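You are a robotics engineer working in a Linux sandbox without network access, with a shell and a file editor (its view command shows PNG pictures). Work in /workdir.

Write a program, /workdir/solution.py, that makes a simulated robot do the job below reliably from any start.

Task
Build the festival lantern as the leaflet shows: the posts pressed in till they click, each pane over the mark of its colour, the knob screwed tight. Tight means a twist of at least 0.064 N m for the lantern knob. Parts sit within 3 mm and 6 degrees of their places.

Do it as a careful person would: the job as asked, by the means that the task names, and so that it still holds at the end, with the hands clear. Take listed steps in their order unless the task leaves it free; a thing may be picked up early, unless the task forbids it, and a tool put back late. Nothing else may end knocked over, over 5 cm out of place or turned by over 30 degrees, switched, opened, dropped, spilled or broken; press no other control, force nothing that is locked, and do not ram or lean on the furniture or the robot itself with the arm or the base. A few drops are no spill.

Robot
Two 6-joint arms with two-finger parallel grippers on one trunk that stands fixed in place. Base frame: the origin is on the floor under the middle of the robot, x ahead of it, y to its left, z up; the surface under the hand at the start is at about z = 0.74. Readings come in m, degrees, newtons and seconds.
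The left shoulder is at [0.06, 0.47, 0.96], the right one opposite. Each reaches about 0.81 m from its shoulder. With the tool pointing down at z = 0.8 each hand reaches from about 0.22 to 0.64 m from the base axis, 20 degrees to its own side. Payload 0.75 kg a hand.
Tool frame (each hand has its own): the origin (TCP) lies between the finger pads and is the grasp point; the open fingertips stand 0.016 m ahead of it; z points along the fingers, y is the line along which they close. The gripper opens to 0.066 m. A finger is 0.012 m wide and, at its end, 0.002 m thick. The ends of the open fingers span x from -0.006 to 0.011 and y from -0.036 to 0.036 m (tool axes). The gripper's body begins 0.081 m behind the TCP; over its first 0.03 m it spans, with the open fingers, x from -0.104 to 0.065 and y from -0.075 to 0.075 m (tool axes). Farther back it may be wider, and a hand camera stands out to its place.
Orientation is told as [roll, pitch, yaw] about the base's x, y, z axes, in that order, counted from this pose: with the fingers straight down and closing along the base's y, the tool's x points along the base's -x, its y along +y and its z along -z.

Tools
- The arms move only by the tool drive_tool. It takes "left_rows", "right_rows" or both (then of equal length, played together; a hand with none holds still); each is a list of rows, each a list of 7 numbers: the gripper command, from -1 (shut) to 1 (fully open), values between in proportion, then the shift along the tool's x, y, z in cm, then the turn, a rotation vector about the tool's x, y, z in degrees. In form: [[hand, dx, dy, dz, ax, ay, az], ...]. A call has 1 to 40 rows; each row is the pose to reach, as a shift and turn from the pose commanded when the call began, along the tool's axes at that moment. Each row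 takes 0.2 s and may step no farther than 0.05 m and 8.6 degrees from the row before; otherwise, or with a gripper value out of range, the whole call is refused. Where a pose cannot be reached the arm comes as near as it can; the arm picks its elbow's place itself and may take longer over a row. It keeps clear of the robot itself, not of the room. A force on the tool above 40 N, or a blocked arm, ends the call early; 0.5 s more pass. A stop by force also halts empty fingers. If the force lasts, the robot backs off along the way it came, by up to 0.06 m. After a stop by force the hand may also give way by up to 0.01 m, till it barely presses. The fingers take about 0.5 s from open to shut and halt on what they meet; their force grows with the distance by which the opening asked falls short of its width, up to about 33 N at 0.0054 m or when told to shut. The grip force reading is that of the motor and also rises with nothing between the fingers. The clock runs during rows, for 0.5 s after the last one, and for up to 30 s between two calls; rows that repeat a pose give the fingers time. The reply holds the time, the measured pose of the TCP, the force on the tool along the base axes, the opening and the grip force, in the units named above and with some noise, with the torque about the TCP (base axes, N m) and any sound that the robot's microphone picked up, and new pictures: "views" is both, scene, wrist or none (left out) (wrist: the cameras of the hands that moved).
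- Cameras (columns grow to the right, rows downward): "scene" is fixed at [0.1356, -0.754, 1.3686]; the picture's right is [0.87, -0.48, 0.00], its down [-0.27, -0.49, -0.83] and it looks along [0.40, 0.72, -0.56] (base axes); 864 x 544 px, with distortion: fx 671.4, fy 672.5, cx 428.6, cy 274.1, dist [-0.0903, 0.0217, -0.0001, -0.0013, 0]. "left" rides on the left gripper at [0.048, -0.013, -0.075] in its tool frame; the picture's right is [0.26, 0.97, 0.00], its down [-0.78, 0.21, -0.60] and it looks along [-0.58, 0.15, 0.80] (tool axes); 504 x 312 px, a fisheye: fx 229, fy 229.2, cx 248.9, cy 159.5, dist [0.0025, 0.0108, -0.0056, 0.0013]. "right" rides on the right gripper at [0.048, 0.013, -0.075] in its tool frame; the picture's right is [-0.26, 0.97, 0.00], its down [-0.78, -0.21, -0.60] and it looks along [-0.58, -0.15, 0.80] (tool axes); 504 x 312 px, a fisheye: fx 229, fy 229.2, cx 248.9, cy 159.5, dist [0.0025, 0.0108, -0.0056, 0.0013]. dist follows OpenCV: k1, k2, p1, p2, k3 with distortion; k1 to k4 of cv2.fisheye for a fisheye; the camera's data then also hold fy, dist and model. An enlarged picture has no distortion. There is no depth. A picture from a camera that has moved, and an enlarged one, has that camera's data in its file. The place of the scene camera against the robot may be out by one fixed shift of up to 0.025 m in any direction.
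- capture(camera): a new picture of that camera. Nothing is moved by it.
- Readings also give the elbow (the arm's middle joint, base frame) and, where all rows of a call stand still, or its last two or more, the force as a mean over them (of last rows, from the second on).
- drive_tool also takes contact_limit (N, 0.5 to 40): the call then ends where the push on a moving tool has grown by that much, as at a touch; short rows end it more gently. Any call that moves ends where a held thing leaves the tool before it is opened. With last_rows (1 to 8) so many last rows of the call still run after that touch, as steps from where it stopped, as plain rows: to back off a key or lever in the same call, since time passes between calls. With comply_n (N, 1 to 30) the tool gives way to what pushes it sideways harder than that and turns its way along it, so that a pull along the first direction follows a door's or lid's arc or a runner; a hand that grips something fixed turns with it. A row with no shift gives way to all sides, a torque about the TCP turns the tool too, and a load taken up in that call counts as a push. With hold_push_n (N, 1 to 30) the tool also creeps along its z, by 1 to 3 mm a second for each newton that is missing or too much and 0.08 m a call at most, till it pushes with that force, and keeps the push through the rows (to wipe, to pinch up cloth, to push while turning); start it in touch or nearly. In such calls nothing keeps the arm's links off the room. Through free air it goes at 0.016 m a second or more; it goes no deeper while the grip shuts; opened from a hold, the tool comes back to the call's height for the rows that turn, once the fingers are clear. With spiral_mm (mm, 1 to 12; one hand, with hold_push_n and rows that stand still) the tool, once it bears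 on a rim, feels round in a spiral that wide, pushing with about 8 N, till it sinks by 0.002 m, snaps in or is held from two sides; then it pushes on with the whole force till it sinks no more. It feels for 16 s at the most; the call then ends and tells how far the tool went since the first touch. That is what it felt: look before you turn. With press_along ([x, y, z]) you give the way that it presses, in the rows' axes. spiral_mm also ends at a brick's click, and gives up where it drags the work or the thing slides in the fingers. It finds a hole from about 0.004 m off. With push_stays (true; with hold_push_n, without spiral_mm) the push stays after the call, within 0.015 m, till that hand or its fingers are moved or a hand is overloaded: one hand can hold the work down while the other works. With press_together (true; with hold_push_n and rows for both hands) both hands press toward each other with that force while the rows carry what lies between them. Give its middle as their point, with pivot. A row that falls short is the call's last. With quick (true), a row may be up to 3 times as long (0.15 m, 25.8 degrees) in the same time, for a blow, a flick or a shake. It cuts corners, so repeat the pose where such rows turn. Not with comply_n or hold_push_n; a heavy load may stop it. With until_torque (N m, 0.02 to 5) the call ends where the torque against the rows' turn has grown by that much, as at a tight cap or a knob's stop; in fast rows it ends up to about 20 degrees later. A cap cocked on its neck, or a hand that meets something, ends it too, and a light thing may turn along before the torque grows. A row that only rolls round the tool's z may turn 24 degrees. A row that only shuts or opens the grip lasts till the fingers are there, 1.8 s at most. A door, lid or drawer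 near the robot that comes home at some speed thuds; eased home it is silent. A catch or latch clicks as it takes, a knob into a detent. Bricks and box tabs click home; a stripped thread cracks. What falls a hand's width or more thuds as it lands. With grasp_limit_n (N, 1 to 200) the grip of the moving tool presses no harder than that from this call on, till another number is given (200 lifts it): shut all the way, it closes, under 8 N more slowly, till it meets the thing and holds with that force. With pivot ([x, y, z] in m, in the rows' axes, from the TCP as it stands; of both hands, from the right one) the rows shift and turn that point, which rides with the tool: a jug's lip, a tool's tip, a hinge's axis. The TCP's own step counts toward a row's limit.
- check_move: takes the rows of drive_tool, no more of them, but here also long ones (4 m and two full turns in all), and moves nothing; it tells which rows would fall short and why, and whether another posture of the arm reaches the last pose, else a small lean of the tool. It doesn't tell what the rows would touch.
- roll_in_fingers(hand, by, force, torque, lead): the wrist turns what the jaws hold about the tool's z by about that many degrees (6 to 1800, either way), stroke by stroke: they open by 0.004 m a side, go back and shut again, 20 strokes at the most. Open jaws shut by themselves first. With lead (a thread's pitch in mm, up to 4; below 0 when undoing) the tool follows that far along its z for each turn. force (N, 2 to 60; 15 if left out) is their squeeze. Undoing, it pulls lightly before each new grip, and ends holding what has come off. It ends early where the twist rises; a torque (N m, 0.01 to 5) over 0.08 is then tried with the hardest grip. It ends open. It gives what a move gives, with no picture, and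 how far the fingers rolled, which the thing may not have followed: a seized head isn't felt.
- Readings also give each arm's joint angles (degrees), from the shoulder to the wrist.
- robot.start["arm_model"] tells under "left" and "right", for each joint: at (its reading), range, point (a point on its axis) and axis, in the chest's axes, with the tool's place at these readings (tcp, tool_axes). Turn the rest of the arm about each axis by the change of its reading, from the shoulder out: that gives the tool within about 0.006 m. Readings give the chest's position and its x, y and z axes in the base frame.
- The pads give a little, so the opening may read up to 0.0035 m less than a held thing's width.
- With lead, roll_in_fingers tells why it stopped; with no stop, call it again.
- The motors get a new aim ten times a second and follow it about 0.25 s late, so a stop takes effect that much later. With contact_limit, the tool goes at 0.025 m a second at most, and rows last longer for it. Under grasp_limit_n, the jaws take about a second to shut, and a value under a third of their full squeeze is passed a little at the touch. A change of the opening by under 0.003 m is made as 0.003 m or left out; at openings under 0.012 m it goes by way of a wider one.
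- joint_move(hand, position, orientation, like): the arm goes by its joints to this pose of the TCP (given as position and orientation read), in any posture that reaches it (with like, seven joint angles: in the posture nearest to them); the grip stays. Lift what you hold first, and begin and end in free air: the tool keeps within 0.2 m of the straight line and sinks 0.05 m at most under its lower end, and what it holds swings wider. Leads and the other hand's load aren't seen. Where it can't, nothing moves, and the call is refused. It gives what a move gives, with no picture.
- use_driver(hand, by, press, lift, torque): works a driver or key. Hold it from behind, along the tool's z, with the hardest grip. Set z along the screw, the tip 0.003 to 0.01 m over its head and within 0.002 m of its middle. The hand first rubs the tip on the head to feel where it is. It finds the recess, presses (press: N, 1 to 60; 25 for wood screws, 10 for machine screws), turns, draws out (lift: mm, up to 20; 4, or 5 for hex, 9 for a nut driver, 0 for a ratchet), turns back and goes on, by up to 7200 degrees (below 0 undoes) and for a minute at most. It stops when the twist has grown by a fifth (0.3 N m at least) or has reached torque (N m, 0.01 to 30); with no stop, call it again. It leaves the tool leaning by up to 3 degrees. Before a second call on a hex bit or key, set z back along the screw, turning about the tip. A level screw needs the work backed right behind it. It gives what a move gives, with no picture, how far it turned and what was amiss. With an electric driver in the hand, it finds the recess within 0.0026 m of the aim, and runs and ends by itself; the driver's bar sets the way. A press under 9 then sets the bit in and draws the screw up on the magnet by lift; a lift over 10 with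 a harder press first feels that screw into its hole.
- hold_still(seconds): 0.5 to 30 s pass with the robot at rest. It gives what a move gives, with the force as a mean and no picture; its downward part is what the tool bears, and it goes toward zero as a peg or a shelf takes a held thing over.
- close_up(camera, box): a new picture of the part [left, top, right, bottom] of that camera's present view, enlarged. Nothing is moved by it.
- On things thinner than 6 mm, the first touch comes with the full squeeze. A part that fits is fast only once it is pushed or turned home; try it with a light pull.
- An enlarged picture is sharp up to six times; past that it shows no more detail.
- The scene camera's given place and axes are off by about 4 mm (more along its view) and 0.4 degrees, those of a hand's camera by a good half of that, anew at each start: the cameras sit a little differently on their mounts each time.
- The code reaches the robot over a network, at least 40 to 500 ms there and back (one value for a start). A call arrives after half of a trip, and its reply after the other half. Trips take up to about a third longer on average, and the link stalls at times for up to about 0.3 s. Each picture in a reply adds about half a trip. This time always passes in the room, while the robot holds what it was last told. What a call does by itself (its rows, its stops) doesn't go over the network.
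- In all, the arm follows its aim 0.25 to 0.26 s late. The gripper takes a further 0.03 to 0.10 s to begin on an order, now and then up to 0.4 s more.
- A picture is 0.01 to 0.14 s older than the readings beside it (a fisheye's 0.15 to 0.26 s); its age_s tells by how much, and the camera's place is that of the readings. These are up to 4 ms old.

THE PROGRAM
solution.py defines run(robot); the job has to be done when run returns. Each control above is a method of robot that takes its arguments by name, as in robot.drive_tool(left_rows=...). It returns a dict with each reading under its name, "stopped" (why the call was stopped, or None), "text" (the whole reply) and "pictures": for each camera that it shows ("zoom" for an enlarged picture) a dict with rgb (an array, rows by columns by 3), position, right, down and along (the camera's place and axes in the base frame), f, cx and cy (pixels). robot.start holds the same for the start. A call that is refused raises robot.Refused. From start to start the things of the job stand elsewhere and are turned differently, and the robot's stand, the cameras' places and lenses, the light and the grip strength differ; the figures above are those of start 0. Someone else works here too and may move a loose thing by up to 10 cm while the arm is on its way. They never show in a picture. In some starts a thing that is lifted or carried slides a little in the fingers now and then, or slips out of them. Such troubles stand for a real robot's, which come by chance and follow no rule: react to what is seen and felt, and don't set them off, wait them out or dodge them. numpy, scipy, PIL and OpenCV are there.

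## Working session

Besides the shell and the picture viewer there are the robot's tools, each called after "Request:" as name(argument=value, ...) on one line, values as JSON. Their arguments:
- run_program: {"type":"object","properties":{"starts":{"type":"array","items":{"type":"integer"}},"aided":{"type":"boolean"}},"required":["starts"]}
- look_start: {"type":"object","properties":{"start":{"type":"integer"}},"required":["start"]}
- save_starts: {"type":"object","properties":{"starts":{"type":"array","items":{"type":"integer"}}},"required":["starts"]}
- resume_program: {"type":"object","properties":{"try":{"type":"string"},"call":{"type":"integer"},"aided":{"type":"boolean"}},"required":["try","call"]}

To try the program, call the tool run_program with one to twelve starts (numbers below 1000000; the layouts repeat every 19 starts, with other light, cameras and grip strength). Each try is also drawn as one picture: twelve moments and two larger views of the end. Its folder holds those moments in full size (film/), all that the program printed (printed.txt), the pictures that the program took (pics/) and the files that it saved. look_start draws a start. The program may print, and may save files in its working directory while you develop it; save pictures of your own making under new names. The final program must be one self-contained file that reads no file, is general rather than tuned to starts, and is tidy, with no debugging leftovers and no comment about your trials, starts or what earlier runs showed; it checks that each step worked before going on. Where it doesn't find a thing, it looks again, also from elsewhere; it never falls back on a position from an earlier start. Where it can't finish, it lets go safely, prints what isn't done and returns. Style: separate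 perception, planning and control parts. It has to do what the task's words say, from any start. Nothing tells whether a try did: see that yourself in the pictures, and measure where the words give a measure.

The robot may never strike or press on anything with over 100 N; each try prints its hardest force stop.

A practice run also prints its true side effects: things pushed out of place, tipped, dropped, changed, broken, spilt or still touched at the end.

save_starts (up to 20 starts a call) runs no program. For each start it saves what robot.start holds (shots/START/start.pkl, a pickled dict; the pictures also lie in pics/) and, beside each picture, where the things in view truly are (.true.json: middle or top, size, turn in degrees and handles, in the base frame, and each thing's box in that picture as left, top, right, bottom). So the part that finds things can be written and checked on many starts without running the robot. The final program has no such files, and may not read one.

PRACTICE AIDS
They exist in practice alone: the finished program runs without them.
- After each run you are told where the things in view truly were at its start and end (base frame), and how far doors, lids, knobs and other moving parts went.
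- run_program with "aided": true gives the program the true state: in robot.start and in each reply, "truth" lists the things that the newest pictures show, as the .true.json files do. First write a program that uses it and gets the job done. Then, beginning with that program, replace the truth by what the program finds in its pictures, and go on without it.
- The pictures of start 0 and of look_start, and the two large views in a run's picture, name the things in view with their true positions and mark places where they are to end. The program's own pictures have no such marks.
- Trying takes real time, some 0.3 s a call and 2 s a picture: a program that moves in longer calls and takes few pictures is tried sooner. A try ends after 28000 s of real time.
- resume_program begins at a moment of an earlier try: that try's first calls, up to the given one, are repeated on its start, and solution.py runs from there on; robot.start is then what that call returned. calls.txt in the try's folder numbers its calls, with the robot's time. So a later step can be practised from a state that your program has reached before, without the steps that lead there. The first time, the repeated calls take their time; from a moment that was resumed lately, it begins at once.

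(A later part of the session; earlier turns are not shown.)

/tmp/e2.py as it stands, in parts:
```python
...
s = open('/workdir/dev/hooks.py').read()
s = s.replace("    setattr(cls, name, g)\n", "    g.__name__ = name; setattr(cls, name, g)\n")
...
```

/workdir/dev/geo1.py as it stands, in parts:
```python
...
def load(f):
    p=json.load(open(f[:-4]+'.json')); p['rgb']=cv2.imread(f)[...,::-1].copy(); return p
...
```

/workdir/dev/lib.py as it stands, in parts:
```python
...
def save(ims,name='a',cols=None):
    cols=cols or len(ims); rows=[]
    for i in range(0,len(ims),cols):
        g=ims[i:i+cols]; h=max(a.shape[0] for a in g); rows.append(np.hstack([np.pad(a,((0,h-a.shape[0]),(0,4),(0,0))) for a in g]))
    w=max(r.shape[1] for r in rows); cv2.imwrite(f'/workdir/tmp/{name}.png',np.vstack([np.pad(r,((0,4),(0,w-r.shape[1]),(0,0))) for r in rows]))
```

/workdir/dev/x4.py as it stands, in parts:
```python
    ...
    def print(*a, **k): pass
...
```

Request:
run_program(starts=[258,259,260,261,262,263,264,265,266,267,268,269])

```text
start 258: the program ran to its end; ended at 1298 s after 737 calls; force stops 0; side effects: none; picture: runs/056_start258/film.png
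truly, at the start (base frame, m): lantern base middle [0.378, -0.059, 0.751], turned -171.0 degrees; electric candle middle [0.455, -0.252, 0.773], turned -90.0 degrees; pink lantern pane middle [0.386, 0.272, 0.796], turned -82.0 degrees; orange lantern pane middle [0.25, 0.253, 0.796], turned -82.0 degrees; teal lantern pane middle [0.432, 0.278, 0.796], turned -82.0 degrees; pink lantern pane middle [0.478, 0.284, 0.796], turned -82.0 degrees; orange lantern pane middle [0.341, 0.265, 0.796], turned -82.0 degrees; teal lantern pane middle [0.295, 0.259, 0.796], turned -82.0 degrees; lantern crown ring middle [0.312, -0.34, 0.757], turned -90.0 degrees; lantern dome middle [0.448, -0.34, 0.776], turned -90.0 degrees; lantern post middle [0.266, 0.134, 0.81], turned -82.0 degrees; lantern post middle [0.311, 0.14, 0.81], turned -82.0 degrees; lantern post middle [0.357, 0.147, 0.81], turned -82.0 degrees; lantern post middle [0.402, 0.153, 0.81], turned -82.0 degrees; lantern post middle [0.448, 0.159, 0.81], turned -82.0 degrees; lantern post middle [0.494, 0.165, 0.81], turned -82.0 degrees
truly, at the end (base frame, m): lantern base middle [0.317, -0.02, 0.751], turned 25.0 degrees; electric candle middle [0.317, -0.02, 0.783], turned 94.0 degrees; pink lantern pane middle [0.286, -0.065, 0.814], turned 145.0 degrees; orange lantern pane middle [0.34, -0.069, 0.814], turned 25.0 degrees; teal lantern pane middle [0.264, -0.015, 0.814], turned -95.0 degrees; pink lantern pane middle [0.348, 0.024, 0.814], turned -35.0 degrees; orange lantern pane middle [0.294, 0.029, 0.814], turned 25.0 degrees; teal lantern pane middle [0.37, -0.024, 0.814], turned 86.0 degrees; lantern crown ring middle [0.317, -0.021, 0.873], turned -35.0 degrees; lantern dome middle [0.316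, -0.021, 0.904], turned -112.0 degrees; lantern post middle [0.266, 0.016, 0.813], turned 25.0 degrees; lantern post middle [0.322, 0.042, 0.813], turned 25.0 degrees; lantern post middle [0.261, -0.046, 0.813], turned 25.0 degrees; lantern post middle [0.373, 0.006, 0.813], turned 24.0 degrees; lantern post middle [0.311, -0.082, 0.813], turned 25.0 degrees; lantern post middle [0.368, -0.055, 0.813], turned 85.0 degrees
Setback at drawing the base near: the base is not where it was. Trying again.
The lantern is built and its knob is tight.

start 259: the program ran to its end; ended at 1210 s after 773 calls; force stops 0; side effects: none; picture: runs/056_start259/film.png
truly, at the start (base frame, m): lantern base middle [0.454, -0.102, 0.751], turned -122.0 degrees; electric candle middle [0.678, -0.466, 0.769], turned 171.0 degrees; pink lantern pane middle [0.512, 0.212, 0.796], turned -90.0 degrees; orange lantern pane middle [0.374, 0.213, 0.796], turned -90.0 degrees; teal lantern pane middle [0.558, 0.212, 0.796], turned -90.0 degrees; pink lantern pane middle [0.604, 0.212, 0.796], turned -90.0 degrees; orange lantern pane middle [0.466, 0.213, 0.796], turned -90.0 degrees; teal lantern pane middle [0.42, 0.213, 0.796], turned -90.0 degrees; lantern crown ring middle [0.412, -0.39, 0.757], turned -90.0 degrees; lantern dome middle [0.548, -0.39, 0.776], turned -90.0 degrees; lantern post middle [0.373, 0.093, 0.81], turned -90.0 degrees; lantern post middle [0.419, 0.093, 0.81], turned -90.0 degrees; lantern post middle [0.465, 0.093, 0.81], turned -90.0 degrees; lantern post middle [0.511, 0.092, 0.81], turned -90.0 degrees; lantern post middle [0.557, 0.092, 0.81], turned -90.0 degrees; lantern post middle [0.603, 0.092, 0.81], turned -90.0 degrees
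truly, at the end (base frame, m): lantern base middle [0.349, -0.043, 0.751], turned 62.0 degrees; pink lantern pane middle [0.352, -0.097, 0.814], turned -178.0 degrees; orange lantern pane middle [0.396, -0.068, 0.814], turned 62.0 degrees; teal lantern pane middle [0.304, -0.072, 0.814], turned -58.0 degrees; pink lantern pane middle [0.346, 0.011, 0.814], turned 2.0 degrees; orange lantern pane middle [0.302, -0.018, 0.814], turned -118.0 degrees; teal lantern pane middle [0.395, -0.015, 0.814], turned 122.0 degrees; lantern crown ring middle [0.349, -0.044, 0.873], turned -58.0 degrees; lantern dome middle [0.35, -0.045, 0.904], turned -64.0 degrees; lantern post middle [0.316, 0.009, 0.813], turned -58.0 degrees; lantern post middle [0.287, -0.046, 0.813], turned 122.0 degrees; lantern post middle [0.378, 0.012, 0.813], turned 63.0 degrees; lantern post middle [0.32, -0.098, 0.813], turned 3.0 degrees; lantern post middle [0.411, -0.041, 0.813], turned 64.0 degrees; lantern post middle [0.382, -0.096, 0.813], turned 62.0 degrees; lantern knob middle [0.35, -0.045, 0.938], turned -116.0 degrees
The lantern is built and its knob is tight.

start 260: the program ran to its end; ended at 1169 s after 752 calls; force stops 0; side effects: none; picture: runs/056_start260/film.png
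truly, at the start (base frame, m): lantern base middle [0.363, -0.008, 0.751], turned 40.0 degrees; electric candle middle [0.583, -0.184, 0.769], turned -52.0 degrees; pink lantern pane middle [0.463, 0.306, 0.796], turned -88.0 degrees; orange lantern pane middle [0.326, 0.3, 0.796], turned -88.0 degrees; teal lantern pane middle [0.509, 0.307, 0.796], turned -88.0 degrees; pink lantern pane middle [0.555, 0.309, 0.796], turned -88.0 degrees; orange lantern pane middle [0.417, 0.304, 0.796], turned -88.0 degrees; teal lantern pane middle [0.372, 0.302, 0.796], turned -88.0 degrees; lantern crown ring middle [0.362, -0.29, 0.757], turned -90.0 degrees; lantern dome middle [0.506, -0.304, 0.776], turned 168.0 degrees; lantern post middle [0.33, 0.18, 0.81], turned -88.0 degrees; lantern post middle [0.376, 0.182, 0.81], turned -88.0 degrees; lantern post middle [0.422, 0.184, 0.81], turned -88.0 degrees; lantern post middle [0.468, 0.186, 0.81], turned -88.0 degrees; lantern post middle [0.514, 0.187, 0.81], turned -88.0 degrees; lantern post middle [0.56, 0.189, 0.81], turned -88.0 degrees
truly, at the end (base frame, m): lantern base middle [0.317, -0.01, 0.751], turned -155.0 degrees; electric candle middle [0.317, -0.01, 0.783], turned 173.0 degrees; pink lantern pane middle [0.287, -0.054, 0.814], turned 145.0 degrees; orange lantern pane middle [0.339, -0.059, 0.814], turned 25.0 degrees; teal lantern pane middle [0.264, -0.005, 0.814], turned -95.0 degrees; pink lantern pane middle [0.348, 0.035, 0.814], turned -35.0 degrees; orange lantern pane middle [0.294, 0.038, 0.814], turned -155.0 degrees; teal lantern pane middle [0.371, -0.014, 0.814], turned 85.0 degrees; lantern crown ring middle [0.317, -0.01, 0.873], turned -35.0 degrees; lantern dome middle [0.318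, -0.01, 0.904], turned -171.0 degrees; lantern post middle [0.323, 0.052, 0.813], turned 27.0 degrees; lantern post middle [0.266, 0.026, 0.813], turned 26.0 degrees; lantern post middle [0.373, 0.016, 0.813], turned 25.0 degrees; lantern post middle [0.261, -0.036, 0.813], turned 25.0 degrees; lantern post middle [0.312, -0.072, 0.813], turned 25.0 degrees; lantern post middle [0.368, -0.045, 0.813], turned 85.0 degrees
Setback at drawing the base near: the lantern did not follow the hand. Trying again.
The lantern is built and its knob is tight.

start 261: the program ran to its end; ended at 1227 s after 737 calls; force stops 0; side effects: none; picture: runs/056_start261/film.png
truly, at the start (base frame, m): lantern base middle [0.425, -0.002, 0.751], turned 30.0 degrees; electric candle middle [0.686, -0.346, 0.769], turned 154.0 degrees; pink lantern pane middle [0.462, 0.315, 0.796], turned -99.0 degrees; orange lantern pane middle [0.325, 0.336, 0.796], turned -99.0 degrees; teal lantern pane middle [0.507, 0.308, 0.796], turned -99.0 degrees; pink lantern pane middle [0.553, 0.301, 0.796], turned -99.0 degrees; orange lantern pane middle [0.416, 0.322, 0.796], turned -99.0 degrees; teal lantern pane middle [0.371, 0.329, 0.796], turned -99.0 degrees; lantern crown ring middle [0.362, -0.29, 0.757], turned -90.0 degrees; lantern dome middle [0.498, -0.29, 0.776], turned -90.0 degrees; lantern post middle [0.308, 0.217, 0.81], turned -99.0 degrees; lantern post middle [0.353, 0.21, 0.81], turned -99.0 degrees; lantern post middle [0.398, 0.203, 0.81], turned -99.0 degrees; lantern post middle [0.444, 0.196, 0.81], turned -99.0 degrees; lantern post middle [0.489, 0.189, 0.81], turned -99.0 degrees; lantern post middle [0.535, 0.183, 0.81], turned -99.0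 degrees
truly, at the end (base frame, m): lantern base middle [0.306, -0.017, 0.751], turned -153.0 degrees; pink lantern pane middle [0.277, -0.062, 0.814], turned 146.0 degrees; orange lantern pane middle [0.33, -0.065, 0.814], turned -154.0 degrees; teal lantern pane middle [0.252, -0.013, 0.814], turned -93.0 degrees; pink lantern pane middle [0.336, 0.029, 0.814], turned -33.0 degrees; orange lantern pane middle [0.283, 0.032, 0.814], turned 27.0 degrees; teal lantern pane middle [0.36, -0.02, 0.814], turned 87.0 degrees; lantern crown ring middle [0.307, -0.017, 0.873], turned -33.0 degrees; lantern dome middle [0.306, -0.018, 0.904], turned -160.0 degrees; lantern post middle [0.255, 0.017, 0.813], turned 27.0 degrees; lantern post middle [0.31, 0.045, 0.813], turned 27.0 degrees; lantern post middle [0.251, -0.045, 0.813], turned 27.0 degrees; lantern post middle [0.362, 0.011, 0.813], turned 26.0 degrees; lantern post middle [0.303, -0.079, 0.813], turned 26.0 degrees; lantern post middle [0.358, -0.051, 0.813], turned 26.0 degrees; lantern knob middle [0.306, -0.018, 0.938], turned 91.0 degrees
The lantern is built and its knob is tight.

start 262: the program ran to its end; ended at 1068 s after 696 calls; force stops 0; side effects: none; picture: runs/056_start262/film.png
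truly, at the start (base frame, m): lantern base middle [0.446, 0.049, 0.751], turned 176.0 degrees; electric candle middle [0.58, -0.139, 0.769], turned -96.0 degrees; pink lantern pane middle [0.48, 0.385, 0.796], turned -98.0 degrees; orange lantern pane middle [0.343, 0.404, 0.796], turned -98.0 degrees; teal lantern pane middle [0.525, 0.379, 0.796], turned -98.0 degrees; pink lantern pane middle [0.571, 0.373, 0.796], turned -98.0 degrees; orange lantern pane middle [0.434, 0.391, 0.796], turned -98.0 degrees; teal lantern pane middle [0.389, 0.398, 0.796], turned -98.0 degrees; lantern crown ring middle [0.362, -0.24, 0.757], turned -90.0 degrees; lantern dome middle [0.498, -0.24, 0.776], turned -90.0 degrees; lantern post middle [0.327, 0.285, 0.81], turned -98.0 degrees; lantern post middle [0.373, 0.279, 0.81], turned -98.0 degrees; lantern post middle [0.418, 0.273, 0.81], turned -98.0 degrees; lantern post middle [0.464, 0.266, 0.81], turned -98.0 degrees; lantern post middle [0.51, 0.26, 0.81], turned -98.0 degrees; lantern post middle [0.555, 0.254, 0.81], turned -98.0 degrees
truly, at the end (base frame, m): lantern base middle [0.312, -0.009, 0.751], turned 21.0 degrees; electric candle middle [0.312, -0.009, 0.783], turned 124.0 degrees; pink lantern pane middle [0.278, -0.051, 0.814], turned 140.0 degrees; orange lantern pane middle [0.331, -0.06, 0.814], turned 21.0 degrees; teal lantern pane middle [0.26, 0.0, 0.814], turned -99.0 degrees; orange lantern pane middle [0.293, 0.041, 0.814], turned 21.0 degrees; teal lantern pane middle [0.365, -0.018, 0.814], turned 81.0 degrees; lantern crown ring middle [0.312, -0.01, 0.873], turned -39.0 degrees; lantern dome middle [0.31, -0.01, 0.904], turned 176.0 degrees; lantern post middle [0.264, 0.03, 0.813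], turned 21.0 degrees; lantern post middle [0.322, 0.052, 0.813], turned 20.0 degrees; lantern post middle [0.254, -0.031, 0.813], turned 20.0 degrees; lantern post middle [0.37, 0.012, 0.813], turned 21.0 degrees; lantern post middle [0.302, -0.071, 0.813], turned 20.0 degrees; lantern post middle [0.36, -0.049, 0.813], turned 21.0 degrees; lantern knob middle [0.31, -0.01, 0.938], turned -66.0 degrees
The lantern is built and its knob is tight.

start 263: the program ran to its end; ended at 1156 s after 712 calls; force stops 0; side effects: none; picture: runs/056_start263/film.png
truly, at the start (base frame, m): lantern base middle [0.274, -0.092, 0.751], turned 178.0 degrees; electric candle middle [0.484, -0.224, 0.769], turned -169.0 degrees; pink lantern pane middle [0.37, 0.288, 0.796], turned -95.0 degrees; orange lantern pane middle [0.232, 0.3, 0.796], turned -95.0 degrees; teal lantern pane middle [0.416, 0.284, 0.796], turned -95.0 degrees; pink lantern pane middle [0.461, 0.28, 0.796], turned -95.0 degrees; orange lantern pane middle [0.324, 0.292, 0.796], turned -95.0 degrees; teal lantern pane middle [0.278, 0.296, 0.796], turned -95.0 degrees; lantern crown ring middle [0.262, -0.34, 0.757], turned -90.0 degrees; lantern dome middle [0.333, -0.512, 0.772], turned 87.0 degrees; lantern post middle [0.222, 0.181, 0.81], turned -95.0 degrees; lantern post middle [0.268, 0.177, 0.81], turned -95.0 degrees; lantern post middle [0.314, 0.173, 0.81], turned -95.0 degrees; lantern post middle [0.359, 0.169, 0.81], turned -95.0 degrees; lantern post middle [0.405, 0.165, 0.81], turned -95.0 degrees; lantern post middle [0.451, 0.161, 0.81], turned -95.0 degrees
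truly, at the end (base frame, m): lantern base middle [0.293, -0.026, 0.751], turned 22.0 degrees; electric candle middle [0.293, -0.026, 0.783], turned 34.0 degrees; pink lantern pane middle [0.259, -0.068, 0.814], turned 141.0 degrees; orange lantern pane middle [0.312, -0.076, 0.814], turned -158.0 degrees; teal lantern pane middle [0.24, -0.019, 0.814], turned -98.0 degrees; pink lantern pane middle [0.326, 0.017, 0.814], turned -38.0 degrees; orange lantern pane middle [0.273, 0.024, 0.814], turned 22.0 degrees; teal lantern pane middle [0.346, -0.034, 0.814], turned 83.0 degrees; lantern crown ring middle [0.292, -0.026, 0.873], turned -98.0 degrees; lantern dome middle [0.292, -0.027, 0.904], turned 66.0 degrees; lantern post middle [0.244, 0.012, 0.813], turned 22.0 degrees; lantern post middle [0.302, 0.035, 0.813], turned 22.0 degrees; lantern post middle [0.235, -0.049, 0.813], turned 21.0 degrees; lantern post middle [0.35, -0.003, 0.813], turned 22.0 degrees; lantern post middle [0.284, -0.088, 0.813], turned 21.0 degrees; lantern post middle [0.342, -0.065, 0.813], turned 82.0 degrees
The lantern is built and its knob is tight.

start 264: the program ran to its end; ended at 1190 s after 738 calls; force stops 0; side effects: none; picture: runs/056_start264/film.png
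truly, at the start (base frame, m): lantern base middle [0.355, -0.099, 0.751], turned 87.0 degrees; electric candle middle [0.397, -0.257, 0.773], turned -108.0 degrees; pink lantern pane middle [0.361, 0.26, 0.796], turned -95.0 degrees; orange lantern pane middle [0.224, 0.271, 0.796], turned -95.0 degrees; teal lantern pane middle [0.407, 0.256, 0.796], turned -95.0 degrees; pink lantern pane middle [0.453, 0.253, 0.796], turned -95.0 degrees; orange lantern pane middle [0.316, 0.264, 0.796], turned -95.0 degrees; teal lantern pane middle [0.27, 0.268, 0.796], turned -95.0 degrees; lantern crown ring middle [0.262, -0.34, 0.757], turned -90.0 degrees; lantern dome middle [0.41, -0.365, 0.777], turned 117.0 degrees; lantern post middle [0.214, 0.152, 0.81], turned -95.0 degrees; lantern post middle [0.26, 0.148, 0.81], turned -95.0 degrees; lantern post middle [0.306, 0.144, 0.81], turned -95.0 degrees; lantern post middle [0.352, 0.141, 0.81], turned -95.0 degrees; lantern post middle [0.397, 0.137, 0.81], turned -95.0 degrees; lantern post middle [0.443, 0.133, 0.81], turned -95.0 degrees
truly, at the end (base frame, m): lantern base middle [0.316, -0.018, 0.751], turned -157.0 degrees; pink lantern pane middle [0.284, -0.061, 0.814], turned 143.0 degrees; orange lantern pane middle [0.337, -0.067, 0.814], turned 24.0 degrees; teal lantern pane middle [0.262, -0.011, 0.814], turned -97.0 degrees; pink lantern pane middle [0.348, 0.026, 0.814], turned -37.0 degrees; orange lantern pane middle [0.294, 0.032, 0.814], turned 23.0 degrees; teal lantern pane middle [0.369, -0.024, 0.814], turned 84.0 degrees; lantern crown ring middle [0.316, -0.018, 0.873], turned -97.0 degrees; lantern dome middle [0.314, -0.017, 0.904], turned 151.0 degrees; lantern post middle [0.323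, 0.044, 0.813], turned 23.0 degrees; lantern post middle [0.266, 0.02, 0.813], turned 22.0 degrees; lantern post middle [0.373, 0.007, 0.813], turned 23.0 degrees; lantern post middle [0.259, -0.042, 0.813], turned 23.0 degrees; lantern post middle [0.365, -0.055, 0.813], turned 23.0 degrees; lantern post middle [0.308, -0.079, 0.813], turned 83.0 degrees; lantern knob middle [0.314, -0.017, 0.938], turned -82.0 degrees
The lantern is built and its knob is tight.

start 265: the program ran to its end; ended at 1345 s after 692 calls; force stops 0; side effects: none; picture: runs/056_start265/film.png
truly, at the start (base frame, m): lantern base middle [0.366, -0.164, 0.751], turned -58.0 degrees; electric candle middle [0.58, -0.4, 0.769], turned 96.0 degrees; pink lantern pane middle [0.388, 0.165, 0.796], turned -90.0 degrees; orange lantern pane middle [0.25, 0.165, 0.796], turned -90.0 degrees; teal lantern pane middle [0.434, 0.165, 0.796], turned -90.0 degrees; pink lantern pane middle [0.48, 0.165, 0.796], turned -90.0 degrees; orange lantern pane middle [0.342, 0.165, 0.796], turned -90.0 degrees; teal lantern pane middle [0.296, 0.165, 0.796], turned -90.0 degrees; lantern crown ring middle [0.312, -0.44, 0.757], turned -90.0 degrees; lantern dome middle [0.448, -0.44, 0.776], turned -90.0 degrees; lantern post middle [0.25, 0.045, 0.81], turned -90.0 degrees; lantern post middle [0.296, 0.045, 0.81], turned -90.0 degrees; lantern post middle [0.342, 0.045, 0.81], turned -90.0 degrees; lantern post middle [0.388, 0.045, 0.81], turned -90.0 degrees; lantern post middle [0.434, 0.045, 0.81], turned -90.0 degrees; lantern post middle [0.48, 0.045, 0.81], turned -90.0 degrees
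truly, at the end (base frame, m): lantern base middle [0.282, -0.095, 0.751], turned 56.0 degrees; pink lantern pane middle [0.278, -0.149, 0.814], turned 175.0 degrees; orange lantern pane middle [0.327, -0.125, 0.814], turned 56.0 degrees; teal lantern pane middle [0.233, -0.118, 0.814], turned -65.0 degrees; pink lantern pane middle [0.285, -0.042, 0.814], turned -4.0 degrees; orange lantern pane middle [0.237, -0.064, 0.814], turned -124.0 degrees; teal lantern pane middle [0.33, -0.072, 0.814], turned 115.0 degrees; lantern crown ring middle [0.281, -0.096, 0.873], turned -64.0 degrees; lantern dome middle [0.281, -0.096, 0.904], turned -107.0 degrees; lantern post middle [0.255, -0.039, 0.813], turned -64.0 degrees; lantern post middle [0.316, -0.044, 0.813], turned 57.0 degrees; lantern post middle [0.22, -0.091, 0.813], turned 116.0 degrees; lantern post middle [0.343, -0.1, 0.813], turned -4.0 degrees; lantern post middle [0.247, -0.146, 0.813], turned 55.0 degrees; lantern post middle [0.308, -0.151, 0.813], turned 56.0 degrees; lantern knob middle [0.281, -0.096, 0.938], turned -109.0 degrees
The lantern is built and its knob is tight.

start 266: the program ran to its end; ended at 1262 s after 676 calls; force stops 0; side effects: none; picture: runs/056_start266/film.png
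truly, at the start (base frame, m): lantern base middle [0.466, 0.047, 0.751], turned -140.0 degrees; electric candle middle [0.555, -0.152, 0.773], turned -90.0 degrees; pink lantern pane middle [0.514, 0.369, 0.796], turned -92.0 degrees; orange lantern pane middle [0.376, 0.373, 0.796], turned -92.0 degrees; teal lantern pane middle [0.56, 0.367, 0.796], turned -92.0 degrees; pink lantern pane middle [0.606, 0.366, 0.796], turned -92.0 degrees; orange lantern pane middle [0.468, 0.37, 0.796], turned -92.0 degrees; teal lantern pane middle [0.422, 0.371, 0.796], turned -92.0 degrees; lantern crown ring middle [0.412, -0.24, 0.757], turned -90.0 degrees; lantern dome middle [0.556, -0.291, 0.776], turned 67.0 degrees; lantern post middle [0.373, 0.253, 0.81], turned -92.0 degrees; lantern post middle [0.419, 0.251, 0.81], turned -92.0 degrees; lantern post middle [0.465, 0.25, 0.81], turned -92.0 degrees; lantern post middle [0.511, 0.249, 0.81], turned -92.0 degrees; lantern post middle [0.557, 0.248, 0.81], turned -92.0 degrees; lantern post middle [0.603, 0.246, 0.81], turned -92.0 degrees
truly, at the end (base frame, m): lantern base middle [0.343, -0.025, 0.751], turned 25.0 degrees; pink lantern pane middle [0.312, -0.069, 0.814], turned 145.0 degrees; orange lantern pane middle [0.365, -0.073, 0.814], turned 25.0 degrees; teal lantern pane middle [0.289, -0.02, 0.814], turned -95.0 degrees; pink lantern pane middle [0.374, 0.019, 0.814], turned -34.0 degrees; orange lantern pane middle [0.32, 0.024, 0.814], turned -155.0 degrees; teal lantern pane middle [0.396, -0.03, 0.814], turned 86.0 degrees; lantern crown ring middle [0.342, -0.025, 0.873], turned -95.0 degrees; lantern dome middle [0.342, -0.027, 0.904], turned 56.0 degrees; lantern post middle [0.348,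 0.037, 0.813], turned 25.0 degrees; lantern post middle [0.292, 0.01, 0.813], turned 26.0 degrees; lantern post middle [0.399, 0.002, 0.813], turned 26.0 degrees; lantern post middle [0.287, -0.052, 0.813], turned 25.0 degrees; lantern post middle [0.394, -0.06, 0.813], turned 25.0 degrees; lantern post middle [0.338, -0.087, 0.813], turned 25.0 degrees; lantern knob middle [0.342, -0.027, 0.938], turned 2.0 degrees
The lantern is built and its knob is tight.

start 267: the program ran to its end; ended at 1185 s after 681 calls; force stops 0; side effects: none; picture: runs/056_start267/film.png
truly, at the start (base frame, m): lantern base middle [0.367, 0.059, 0.751], turned 34.0 degrees; electric candle middle [0.48, -0.152, 0.773], turned 18.0 degrees; pink lantern pane middle [0.398, 0.374, 0.796], turned -84.0 degrees; orange lantern pane middle [0.261, 0.36, 0.796], turned -84.0 degrees; teal lantern pane middle [0.444, 0.378, 0.796], turned -84.0 degrees; pink lantern pane middle [0.49, 0.383, 0.796], turned -84.0 degrees; orange lantern pane middle [0.352, 0.369, 0.796], turned -84.0 degrees; teal lantern pane middle [0.307, 0.364, 0.796], turned -84.0 degrees; lantern crown ring middle [0.312, -0.24, 0.757], turned -90.0 degrees; lantern dome middle [0.457, -0.282, 0.777], turned 27.0 degrees; lantern post middle [0.273, 0.241, 0.81], turned -84.0 degrees; lantern post middle [0.318, 0.245, 0.81], turned -84.0 degrees; lantern post middle [0.364, 0.25, 0.81], turned -84.0 degrees; lantern post middle [0.41, 0.254, 0.81], turned -84.0 degrees; lantern post middle [0.456, 0.259, 0.81], turned -84.0 degrees; lantern post middle [0.501, 0.263, 0.81], turned -84.0 degrees
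truly, at the end (base frame, m): lantern base middle [0.297, -0.004, 0.751], turned -156.0 degrees; pink lantern pane middle [0.265, -0.047, 0.814], turned 143.0 degrees; orange lantern pane middle [0.319, -0.053, 0.814], turned 23.0 degrees; teal lantern pane middle [0.244, 0.003, 0.814], turned -96.0 degrees; pink lantern pane middle [0.33, 0.039, 0.814], turned -36.0 degrees; orange lantern pane middle [0.276, 0.046, 0.814], turned 24.0 degrees; teal lantern pane middle [0.35, -0.01, 0.814], turned 85.0 degrees; lantern crown ring middle [0.297, -0.004, 0.873], turned -37.0 degrees; lantern dome middle [0.298, -0.004, 0.904], turned -6.0 degrees; lantern post middle [0.247, 0.033, 0.813], turned 23.0 degrees; lantern post middle [0.304, 0.058, 0.813], turned 24.0 degrees; lantern post middle [0.24, -0.029, 0.813], turned 23.0 degrees; lantern post middle [0.354, 0.021, 0.813], turned 23.0 degrees; lantern post middle [0.347, -0.041, 0.813], turned 23.0 degrees; lantern post middle [0.29, -0.066, 0.813], turned 84.0 degrees; lantern knob middle [0.298, -0.004, 0.938], turned -156.0 degrees
The lantern is built and its knob is tight.

start 268: the program ran to its end; ended at 1305 s after 775 calls; force stops 0; side effects: none; picture: runs/056_start268/film.png
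truly, at the start (base frame, m): lantern base middle [0.372, -0.033, 0.751], turned -175.0 degrees; electric candle middle [0.586, -0.356, 0.769], turned -114.0 degrees; pink lantern pane middle [0.401, 0.279, 0.796], turned -85.0 degrees; orange lantern pane middle [0.263, 0.266, 0.796], turned -85.0 degrees; teal lantern pane middle [0.446, 0.284, 0.796], turned -85.0 degrees; pink lantern pane middle [0.492, 0.288, 0.796], turned -85.0 degrees; orange lantern pane middle [0.355, 0.275, 0.796], turned -85.0 degrees; teal lantern pane middle [0.309, 0.271, 0.796], turned -85.0 degrees; lantern crown ring middle [0.312, -0.34, 0.757], turned -90.0 degrees; lantern dome middle [0.448, -0.34, 0.776], turned -90.0 degrees; lantern post middle [0.274, 0.147, 0.81], turned -85.0 degrees; lantern post middle [0.32, 0.151, 0.81], turned -85.0 degrees; lantern post middle [0.366, 0.156, 0.81], turned -85.0 degrees; lantern post middle [0.412, 0.16, 0.81], turned -85.0 degrees; lantern post middle [0.458, 0.164, 0.81], turned -85.0 degrees; lantern post middle [0.503, 0.169, 0.81], turned -85.0 degrees
truly, at the end (base frame, m): lantern base middle [0.318, -0.014, 0.751], turned 26.0 degrees; pink lantern pane middle [0.287, -0.058, 0.814], turned 146.0 degrees; orange lantern pane middle [0.341, -0.062, 0.814], turned -153.0 degrees; teal lantern pane middle [0.264, -0.01, 0.814], turned -94.0 degrees; pink lantern pane middle [0.347, 0.031, 0.814], turned -34.0 degrees; orange lantern pane middle [0.295, 0.034, 0.814], turned 26.0 degrees; teal lantern pane middle [0.371, -0.017, 0.814], turned 87.0 degrees; lantern crown ring middle [0.317, -0.014, 0.873], turned -34.0 degrees; lantern dome middle [0.317, -0.015, 0.904], turned -72.0 degrees; lantern post middle [0.266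, 0.02, 0.813], turned 27.0 degrees; lantern post middle [0.322, 0.048, 0.813], turned 26.0 degrees; lantern post middle [0.262, -0.041, 0.813], turned 26.0 degrees; lantern post middle [0.373, 0.014, 0.813], turned 27.0 degrees; lantern post middle [0.369, -0.048, 0.813], turned 26.0 degrees; lantern post middle [0.314, -0.076, 0.813], turned 86.0 degrees; lantern knob middle [0.317, -0.015, 0.938], turned 62.0 degrees
Setback at the candle: the candle is not where it was. Trying again.
Setback at the candle: the right hand finds no free way. Trying again.
The lantern is built and its knob is tight.

start 269: the program ran to its end; ended at 1329 s after 744 calls; force stops 0; side effects: none; picture: runs/056_start269/film.png
truly, at the start (base frame, m): lantern base middle [0.363, 0.005, 0.751], turned 29.0 degrees; electric candle middle [0.669, -0.266, 0.769], turned 64.0 degrees; pink lantern pane middle [0.459, 0.331, 0.796], turned -94.0 degrees; orange lantern pane middle [0.321, 0.34, 0.796], turned -94.0 degrees; teal lantern pane middle [0.504, 0.328, 0.796], turned -94.0 degrees; pink lantern pane middle [0.55, 0.325, 0.796], turned -94.0 degrees; orange lantern pane middle [0.413, 0.334, 0.796], turned -94.0 degrees; teal lantern pane middle [0.367, 0.337, 0.796], turned -94.0 degrees; lantern crown ring middle [0.362, -0.29, 0.757], turned -90.0 degrees; lantern dome middle [0.498, -0.29, 0.776], turned -90.0 degrees; lantern post middle [0.313, 0.22, 0.81], turned -94.0 degrees; lantern post middle [0.359, 0.217, 0.81], turned -94.0 degrees; lantern post middle [0.405, 0.214, 0.81], turned -94.0 degrees; lantern post middle [0.451, 0.211, 0.81], turned -94.0 degrees; lantern post middle [0.497, 0.208, 0.81], turned -94.0 degrees; lantern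 post middle [0.543, 0.206, 0.81], turned -94.0 degrees
truly, at the end (base frame, m): lantern base middle [0.33, -0.015, 0.751], turned -156.0 degrees; electric candle middle [0.33, -0.015, 0.783], turned -31.0 degrees; pink lantern pane middle [0.298, -0.059, 0.814], turned 144.0 degrees; orange lantern pane middle [0.352, -0.064, 0.814], turned -155.0 degrees; teal lantern pane middle [0.276, -0.01, 0.814], turned -96.0 degrees; pink lantern pane middle [0.361, 0.028, 0.814], turned -36.0 degrees; orange lantern pane middle [0.307, 0.034, 0.814], turned 24.0 degrees; teal lantern pane middle [0.384, -0.02, 0.814], turned 85.0 degrees; lantern crown ring middle [0.33, -0.016, 0.873], turned -36.0 degrees; lantern dome middle [0.329, -0.017, 0.904], turned -67.0 degrees; lantern post middle [0.28, 0.021, 0.813], turned 24.0 degrees; lantern post middle [0.336, 0.047, 0.813], turned 24.0 degrees; lantern post middle [0.274, -0.04, 0.813], turned 24.0 degrees; lantern post middle [0.387, 0.01, 0.813], turned 24.0 degrees; lantern post middle [0.324, -0.077, 0.813], turned 25.0 degrees; lantern post middle [0.38, -0.051, 0.813], turned 24.0 degrees
The lantern is built and its knob is tight.
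```

```bash
cd /workdir; ls runs/056_start258 runs/056_start258/film; ls runs/056_start258/pics | tail -8; tail -45 runs/056_start258/calls.txt | cut -c1-220
```

```text
runs/056_start258:
calls.txt
film
film.png
pics
printed.txt
solution.py

runs/056_start258/film:
00_0s.png
01_33s.png
02_86s.png
03_139s.png
04_197s.png
05_309s.png
06_435s.png
07_675s.png
08_790s.png
09_928s.png
10_1146s.png
11_1298s.png
776_zoom.json
776_zoom.png
777_zoom.json
777_zoom.png
780_zoom.json
780_zoom.png
786_zoom.json
786_zoom.png
693 1234.5 s drive_tool
694 1238.2 s drive_tool
695 1238.5 s close_up
696 1239.0 s close_up
697 1240.5 s drive_tool
698 1242.3 s drive_tool
699 1247.8 s drive_tool
700 1249.1 s drive_tool
701 1250.4 s drive_tool
702 1253.6 s drive_tool
703 1253.9 s close_up
704 1254.4 s close_up
705 1255.5 s drive_tool
706 1256.5 s drive_tool
707 1257.9 s drive_tool
708 1259.6 s drive_tool
709 1260.7 s drive_tool
710 1261.7 s drive_tool
711 1262.7 s drive_tool
712 1263.7 s drive_tool
713 1264.7 s drive_tool
714 1265.9 s drive_tool
715 1267.3 s drive_tool
716 1268.2 s drive_tool
717 1268.5 s close_up
718 1269.0 s close_up
719 1271.1 s drive_tool
720 1271.4 s close_up
721 1273.0 s drive_tool
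722 1274.4 s drive_tool
723 1275.8 s drive_tool
724 1277.6 s drive_tool
725 1279.6 s drive_tool
726 1279.9 s close_up
727 1281.5 s drive_tool
728 1282.9 s drive_tool
729 1283.9 s drive_tool
730 1285.3 s drive_tool
731 1286.7 s drive_tool
732 1287.9 s drive_tool
733 1289.1 s drive_tool
734 1291.1 s drive_tool
735 1292.3 s drive_tool
736 1293.3 s joint_move
737 1297.4 s drive_tool
```

View /workdir/runs/056_start260/film.png

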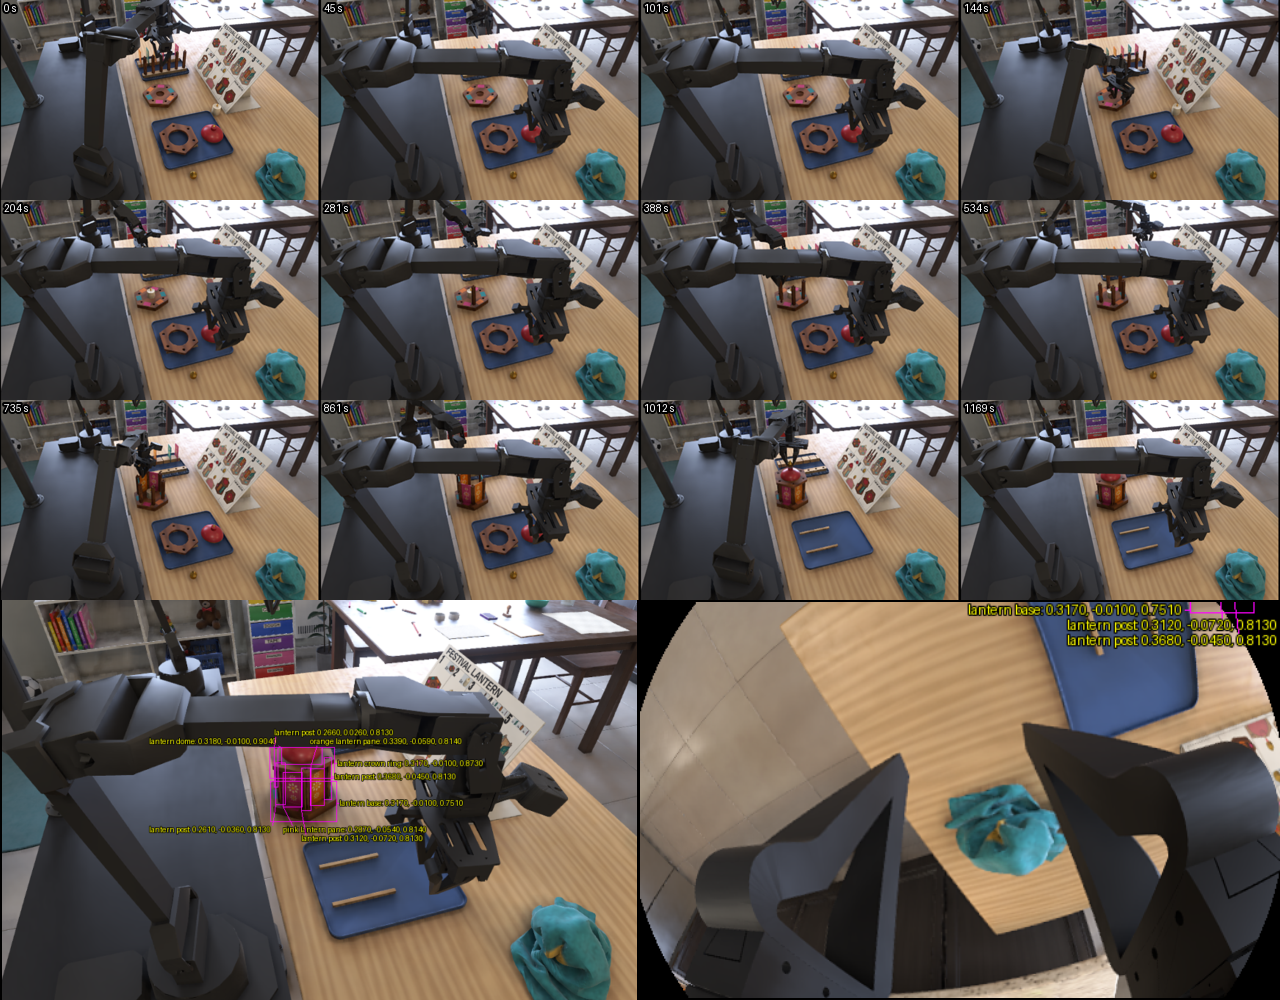

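```bash
cd /workdir; cat > dev/m91.py <<'E'
import glob,os,sys,json
from PIL import Image, ImageDraw
runs=sorted(glob.glob('runs/%s_*'%sys.argv[1]))
def sheet(pick,name):
    W,H=400,330; S=Image.new('RGB',(W*4,H*((len(runs)+3)//4)))
    for i,r in enumerate(runs):
        z=sorted(glob.glob(r+'/pics/*_zoom.png'),key=lambda p:int(os.path.basename(p).split('_')[0]))
        p=pick(z); im=Image.open(p).convert('RGB'); im.thumbnail((W,H)); S.paste(im,(W*(i%4),H*(i//4)))
        ImageDraw.Draw(S).text((W*(i%4)+3,H*(i//4)+3),r[-3:]+' '+os.path.basename(p),fill=(255,255,0))
    S.save(name)
sheet(lambda z:z[-1],'tmp/last_%s.png'%sys.argv[1])
for r in runs: print(r,len(glob.glob(r+'/pics/*_zoom.png')))
E
python3 dev/m91.py 056
```

```text
runs/056_start258 165
runs/056_start259 166
runs/056_start260 163
runs/056_start261 162
runs/056_start262 155
runs/056_start263 160
runs/056_start264 158
runs/056_start265 153
runs/056_start266 152
runs/056_start267 147
runs/056_start268 179
runs/056_start269 162
```

View /workdir/tmp/last_056.png

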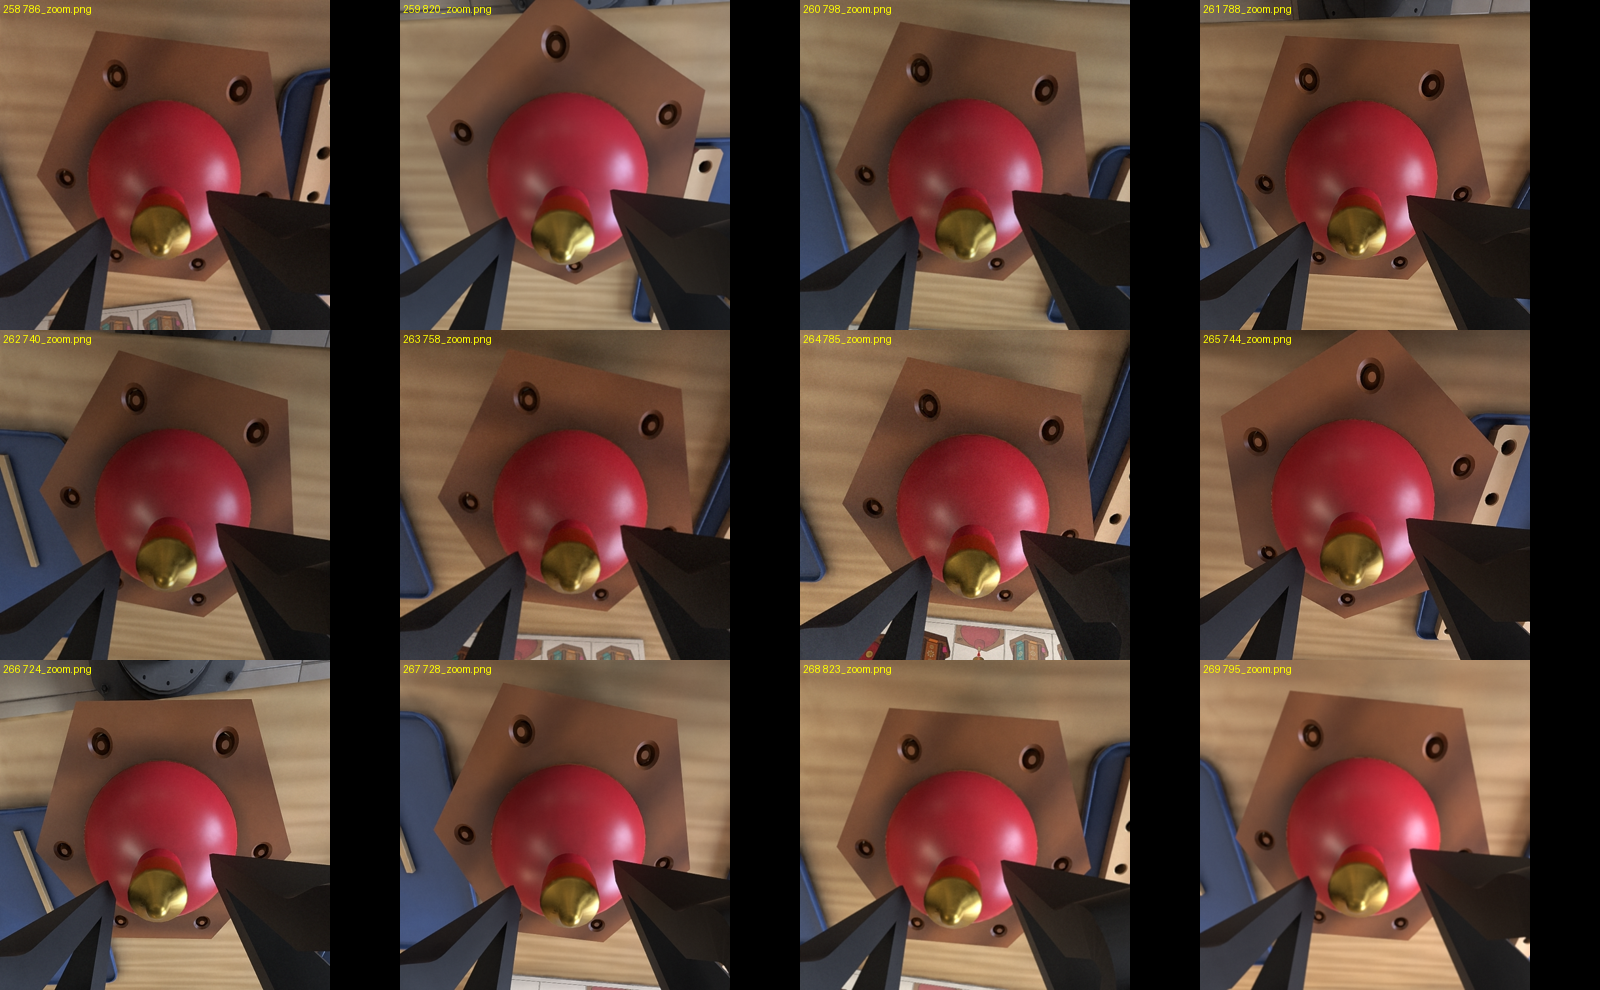

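```bash
cd /workdir; cat runs/056_start258/pics/786_zoom.json | head -c 700; echo; cat > dev/m92.py <<'E'
import glob,os,sys,json
import numpy as np
from PIL import Image, ImageDraw
runs=sorted(glob.glob('runs/%s_*'%sys.argv[1]))
W,H=400,370; S=Image.new('RGB',(W*4,H*((len(runs)+3)//4)))
for i,r in enumerate(runs):
    z=sorted(glob.glob(r+'/pics/*_zoom.png'),key=lambda p:int(os.path.basename(p).split('_')[0]))
    y=np.array([json.load(open(p[:-3]+'json'))['position'][1] for p in z])
    yb=y[-1]
    k=max(j for j in range(len(z)) if y[j]>yb+0.17)      # last picture over the rack
    k=min(j for j in range(k,len(z)) if y[j]<yb-0.15)-1    # last one before going to the tray
    im=Image.open(z[k]).convert('RGB'); im.thumbnail((W,H)); S.paste(im,(W*(i%4),H*(i//4)))
    ImageDraw.Draw(S).text((W*(i%4)+3,H*(i//4)+3),r[-3:]+' '+os.path.basename(z[k]),fill=(255,255,0))
S.save('tmp/panes_%s.png'%sys.argv[1])
E
python3 dev/m92.py 056
```

```text
{"position": [0.271, -0.0168, 1.0221], "right": [-0.0219, 0.9984, -0.0507], "down": [0.824, 0.0466, 0.5646], "along": [0.566, -0.0294, -0.8239], "f": 350.5, "cx": 239.8, "cy": 389.1, "age_s": 0.227}
```

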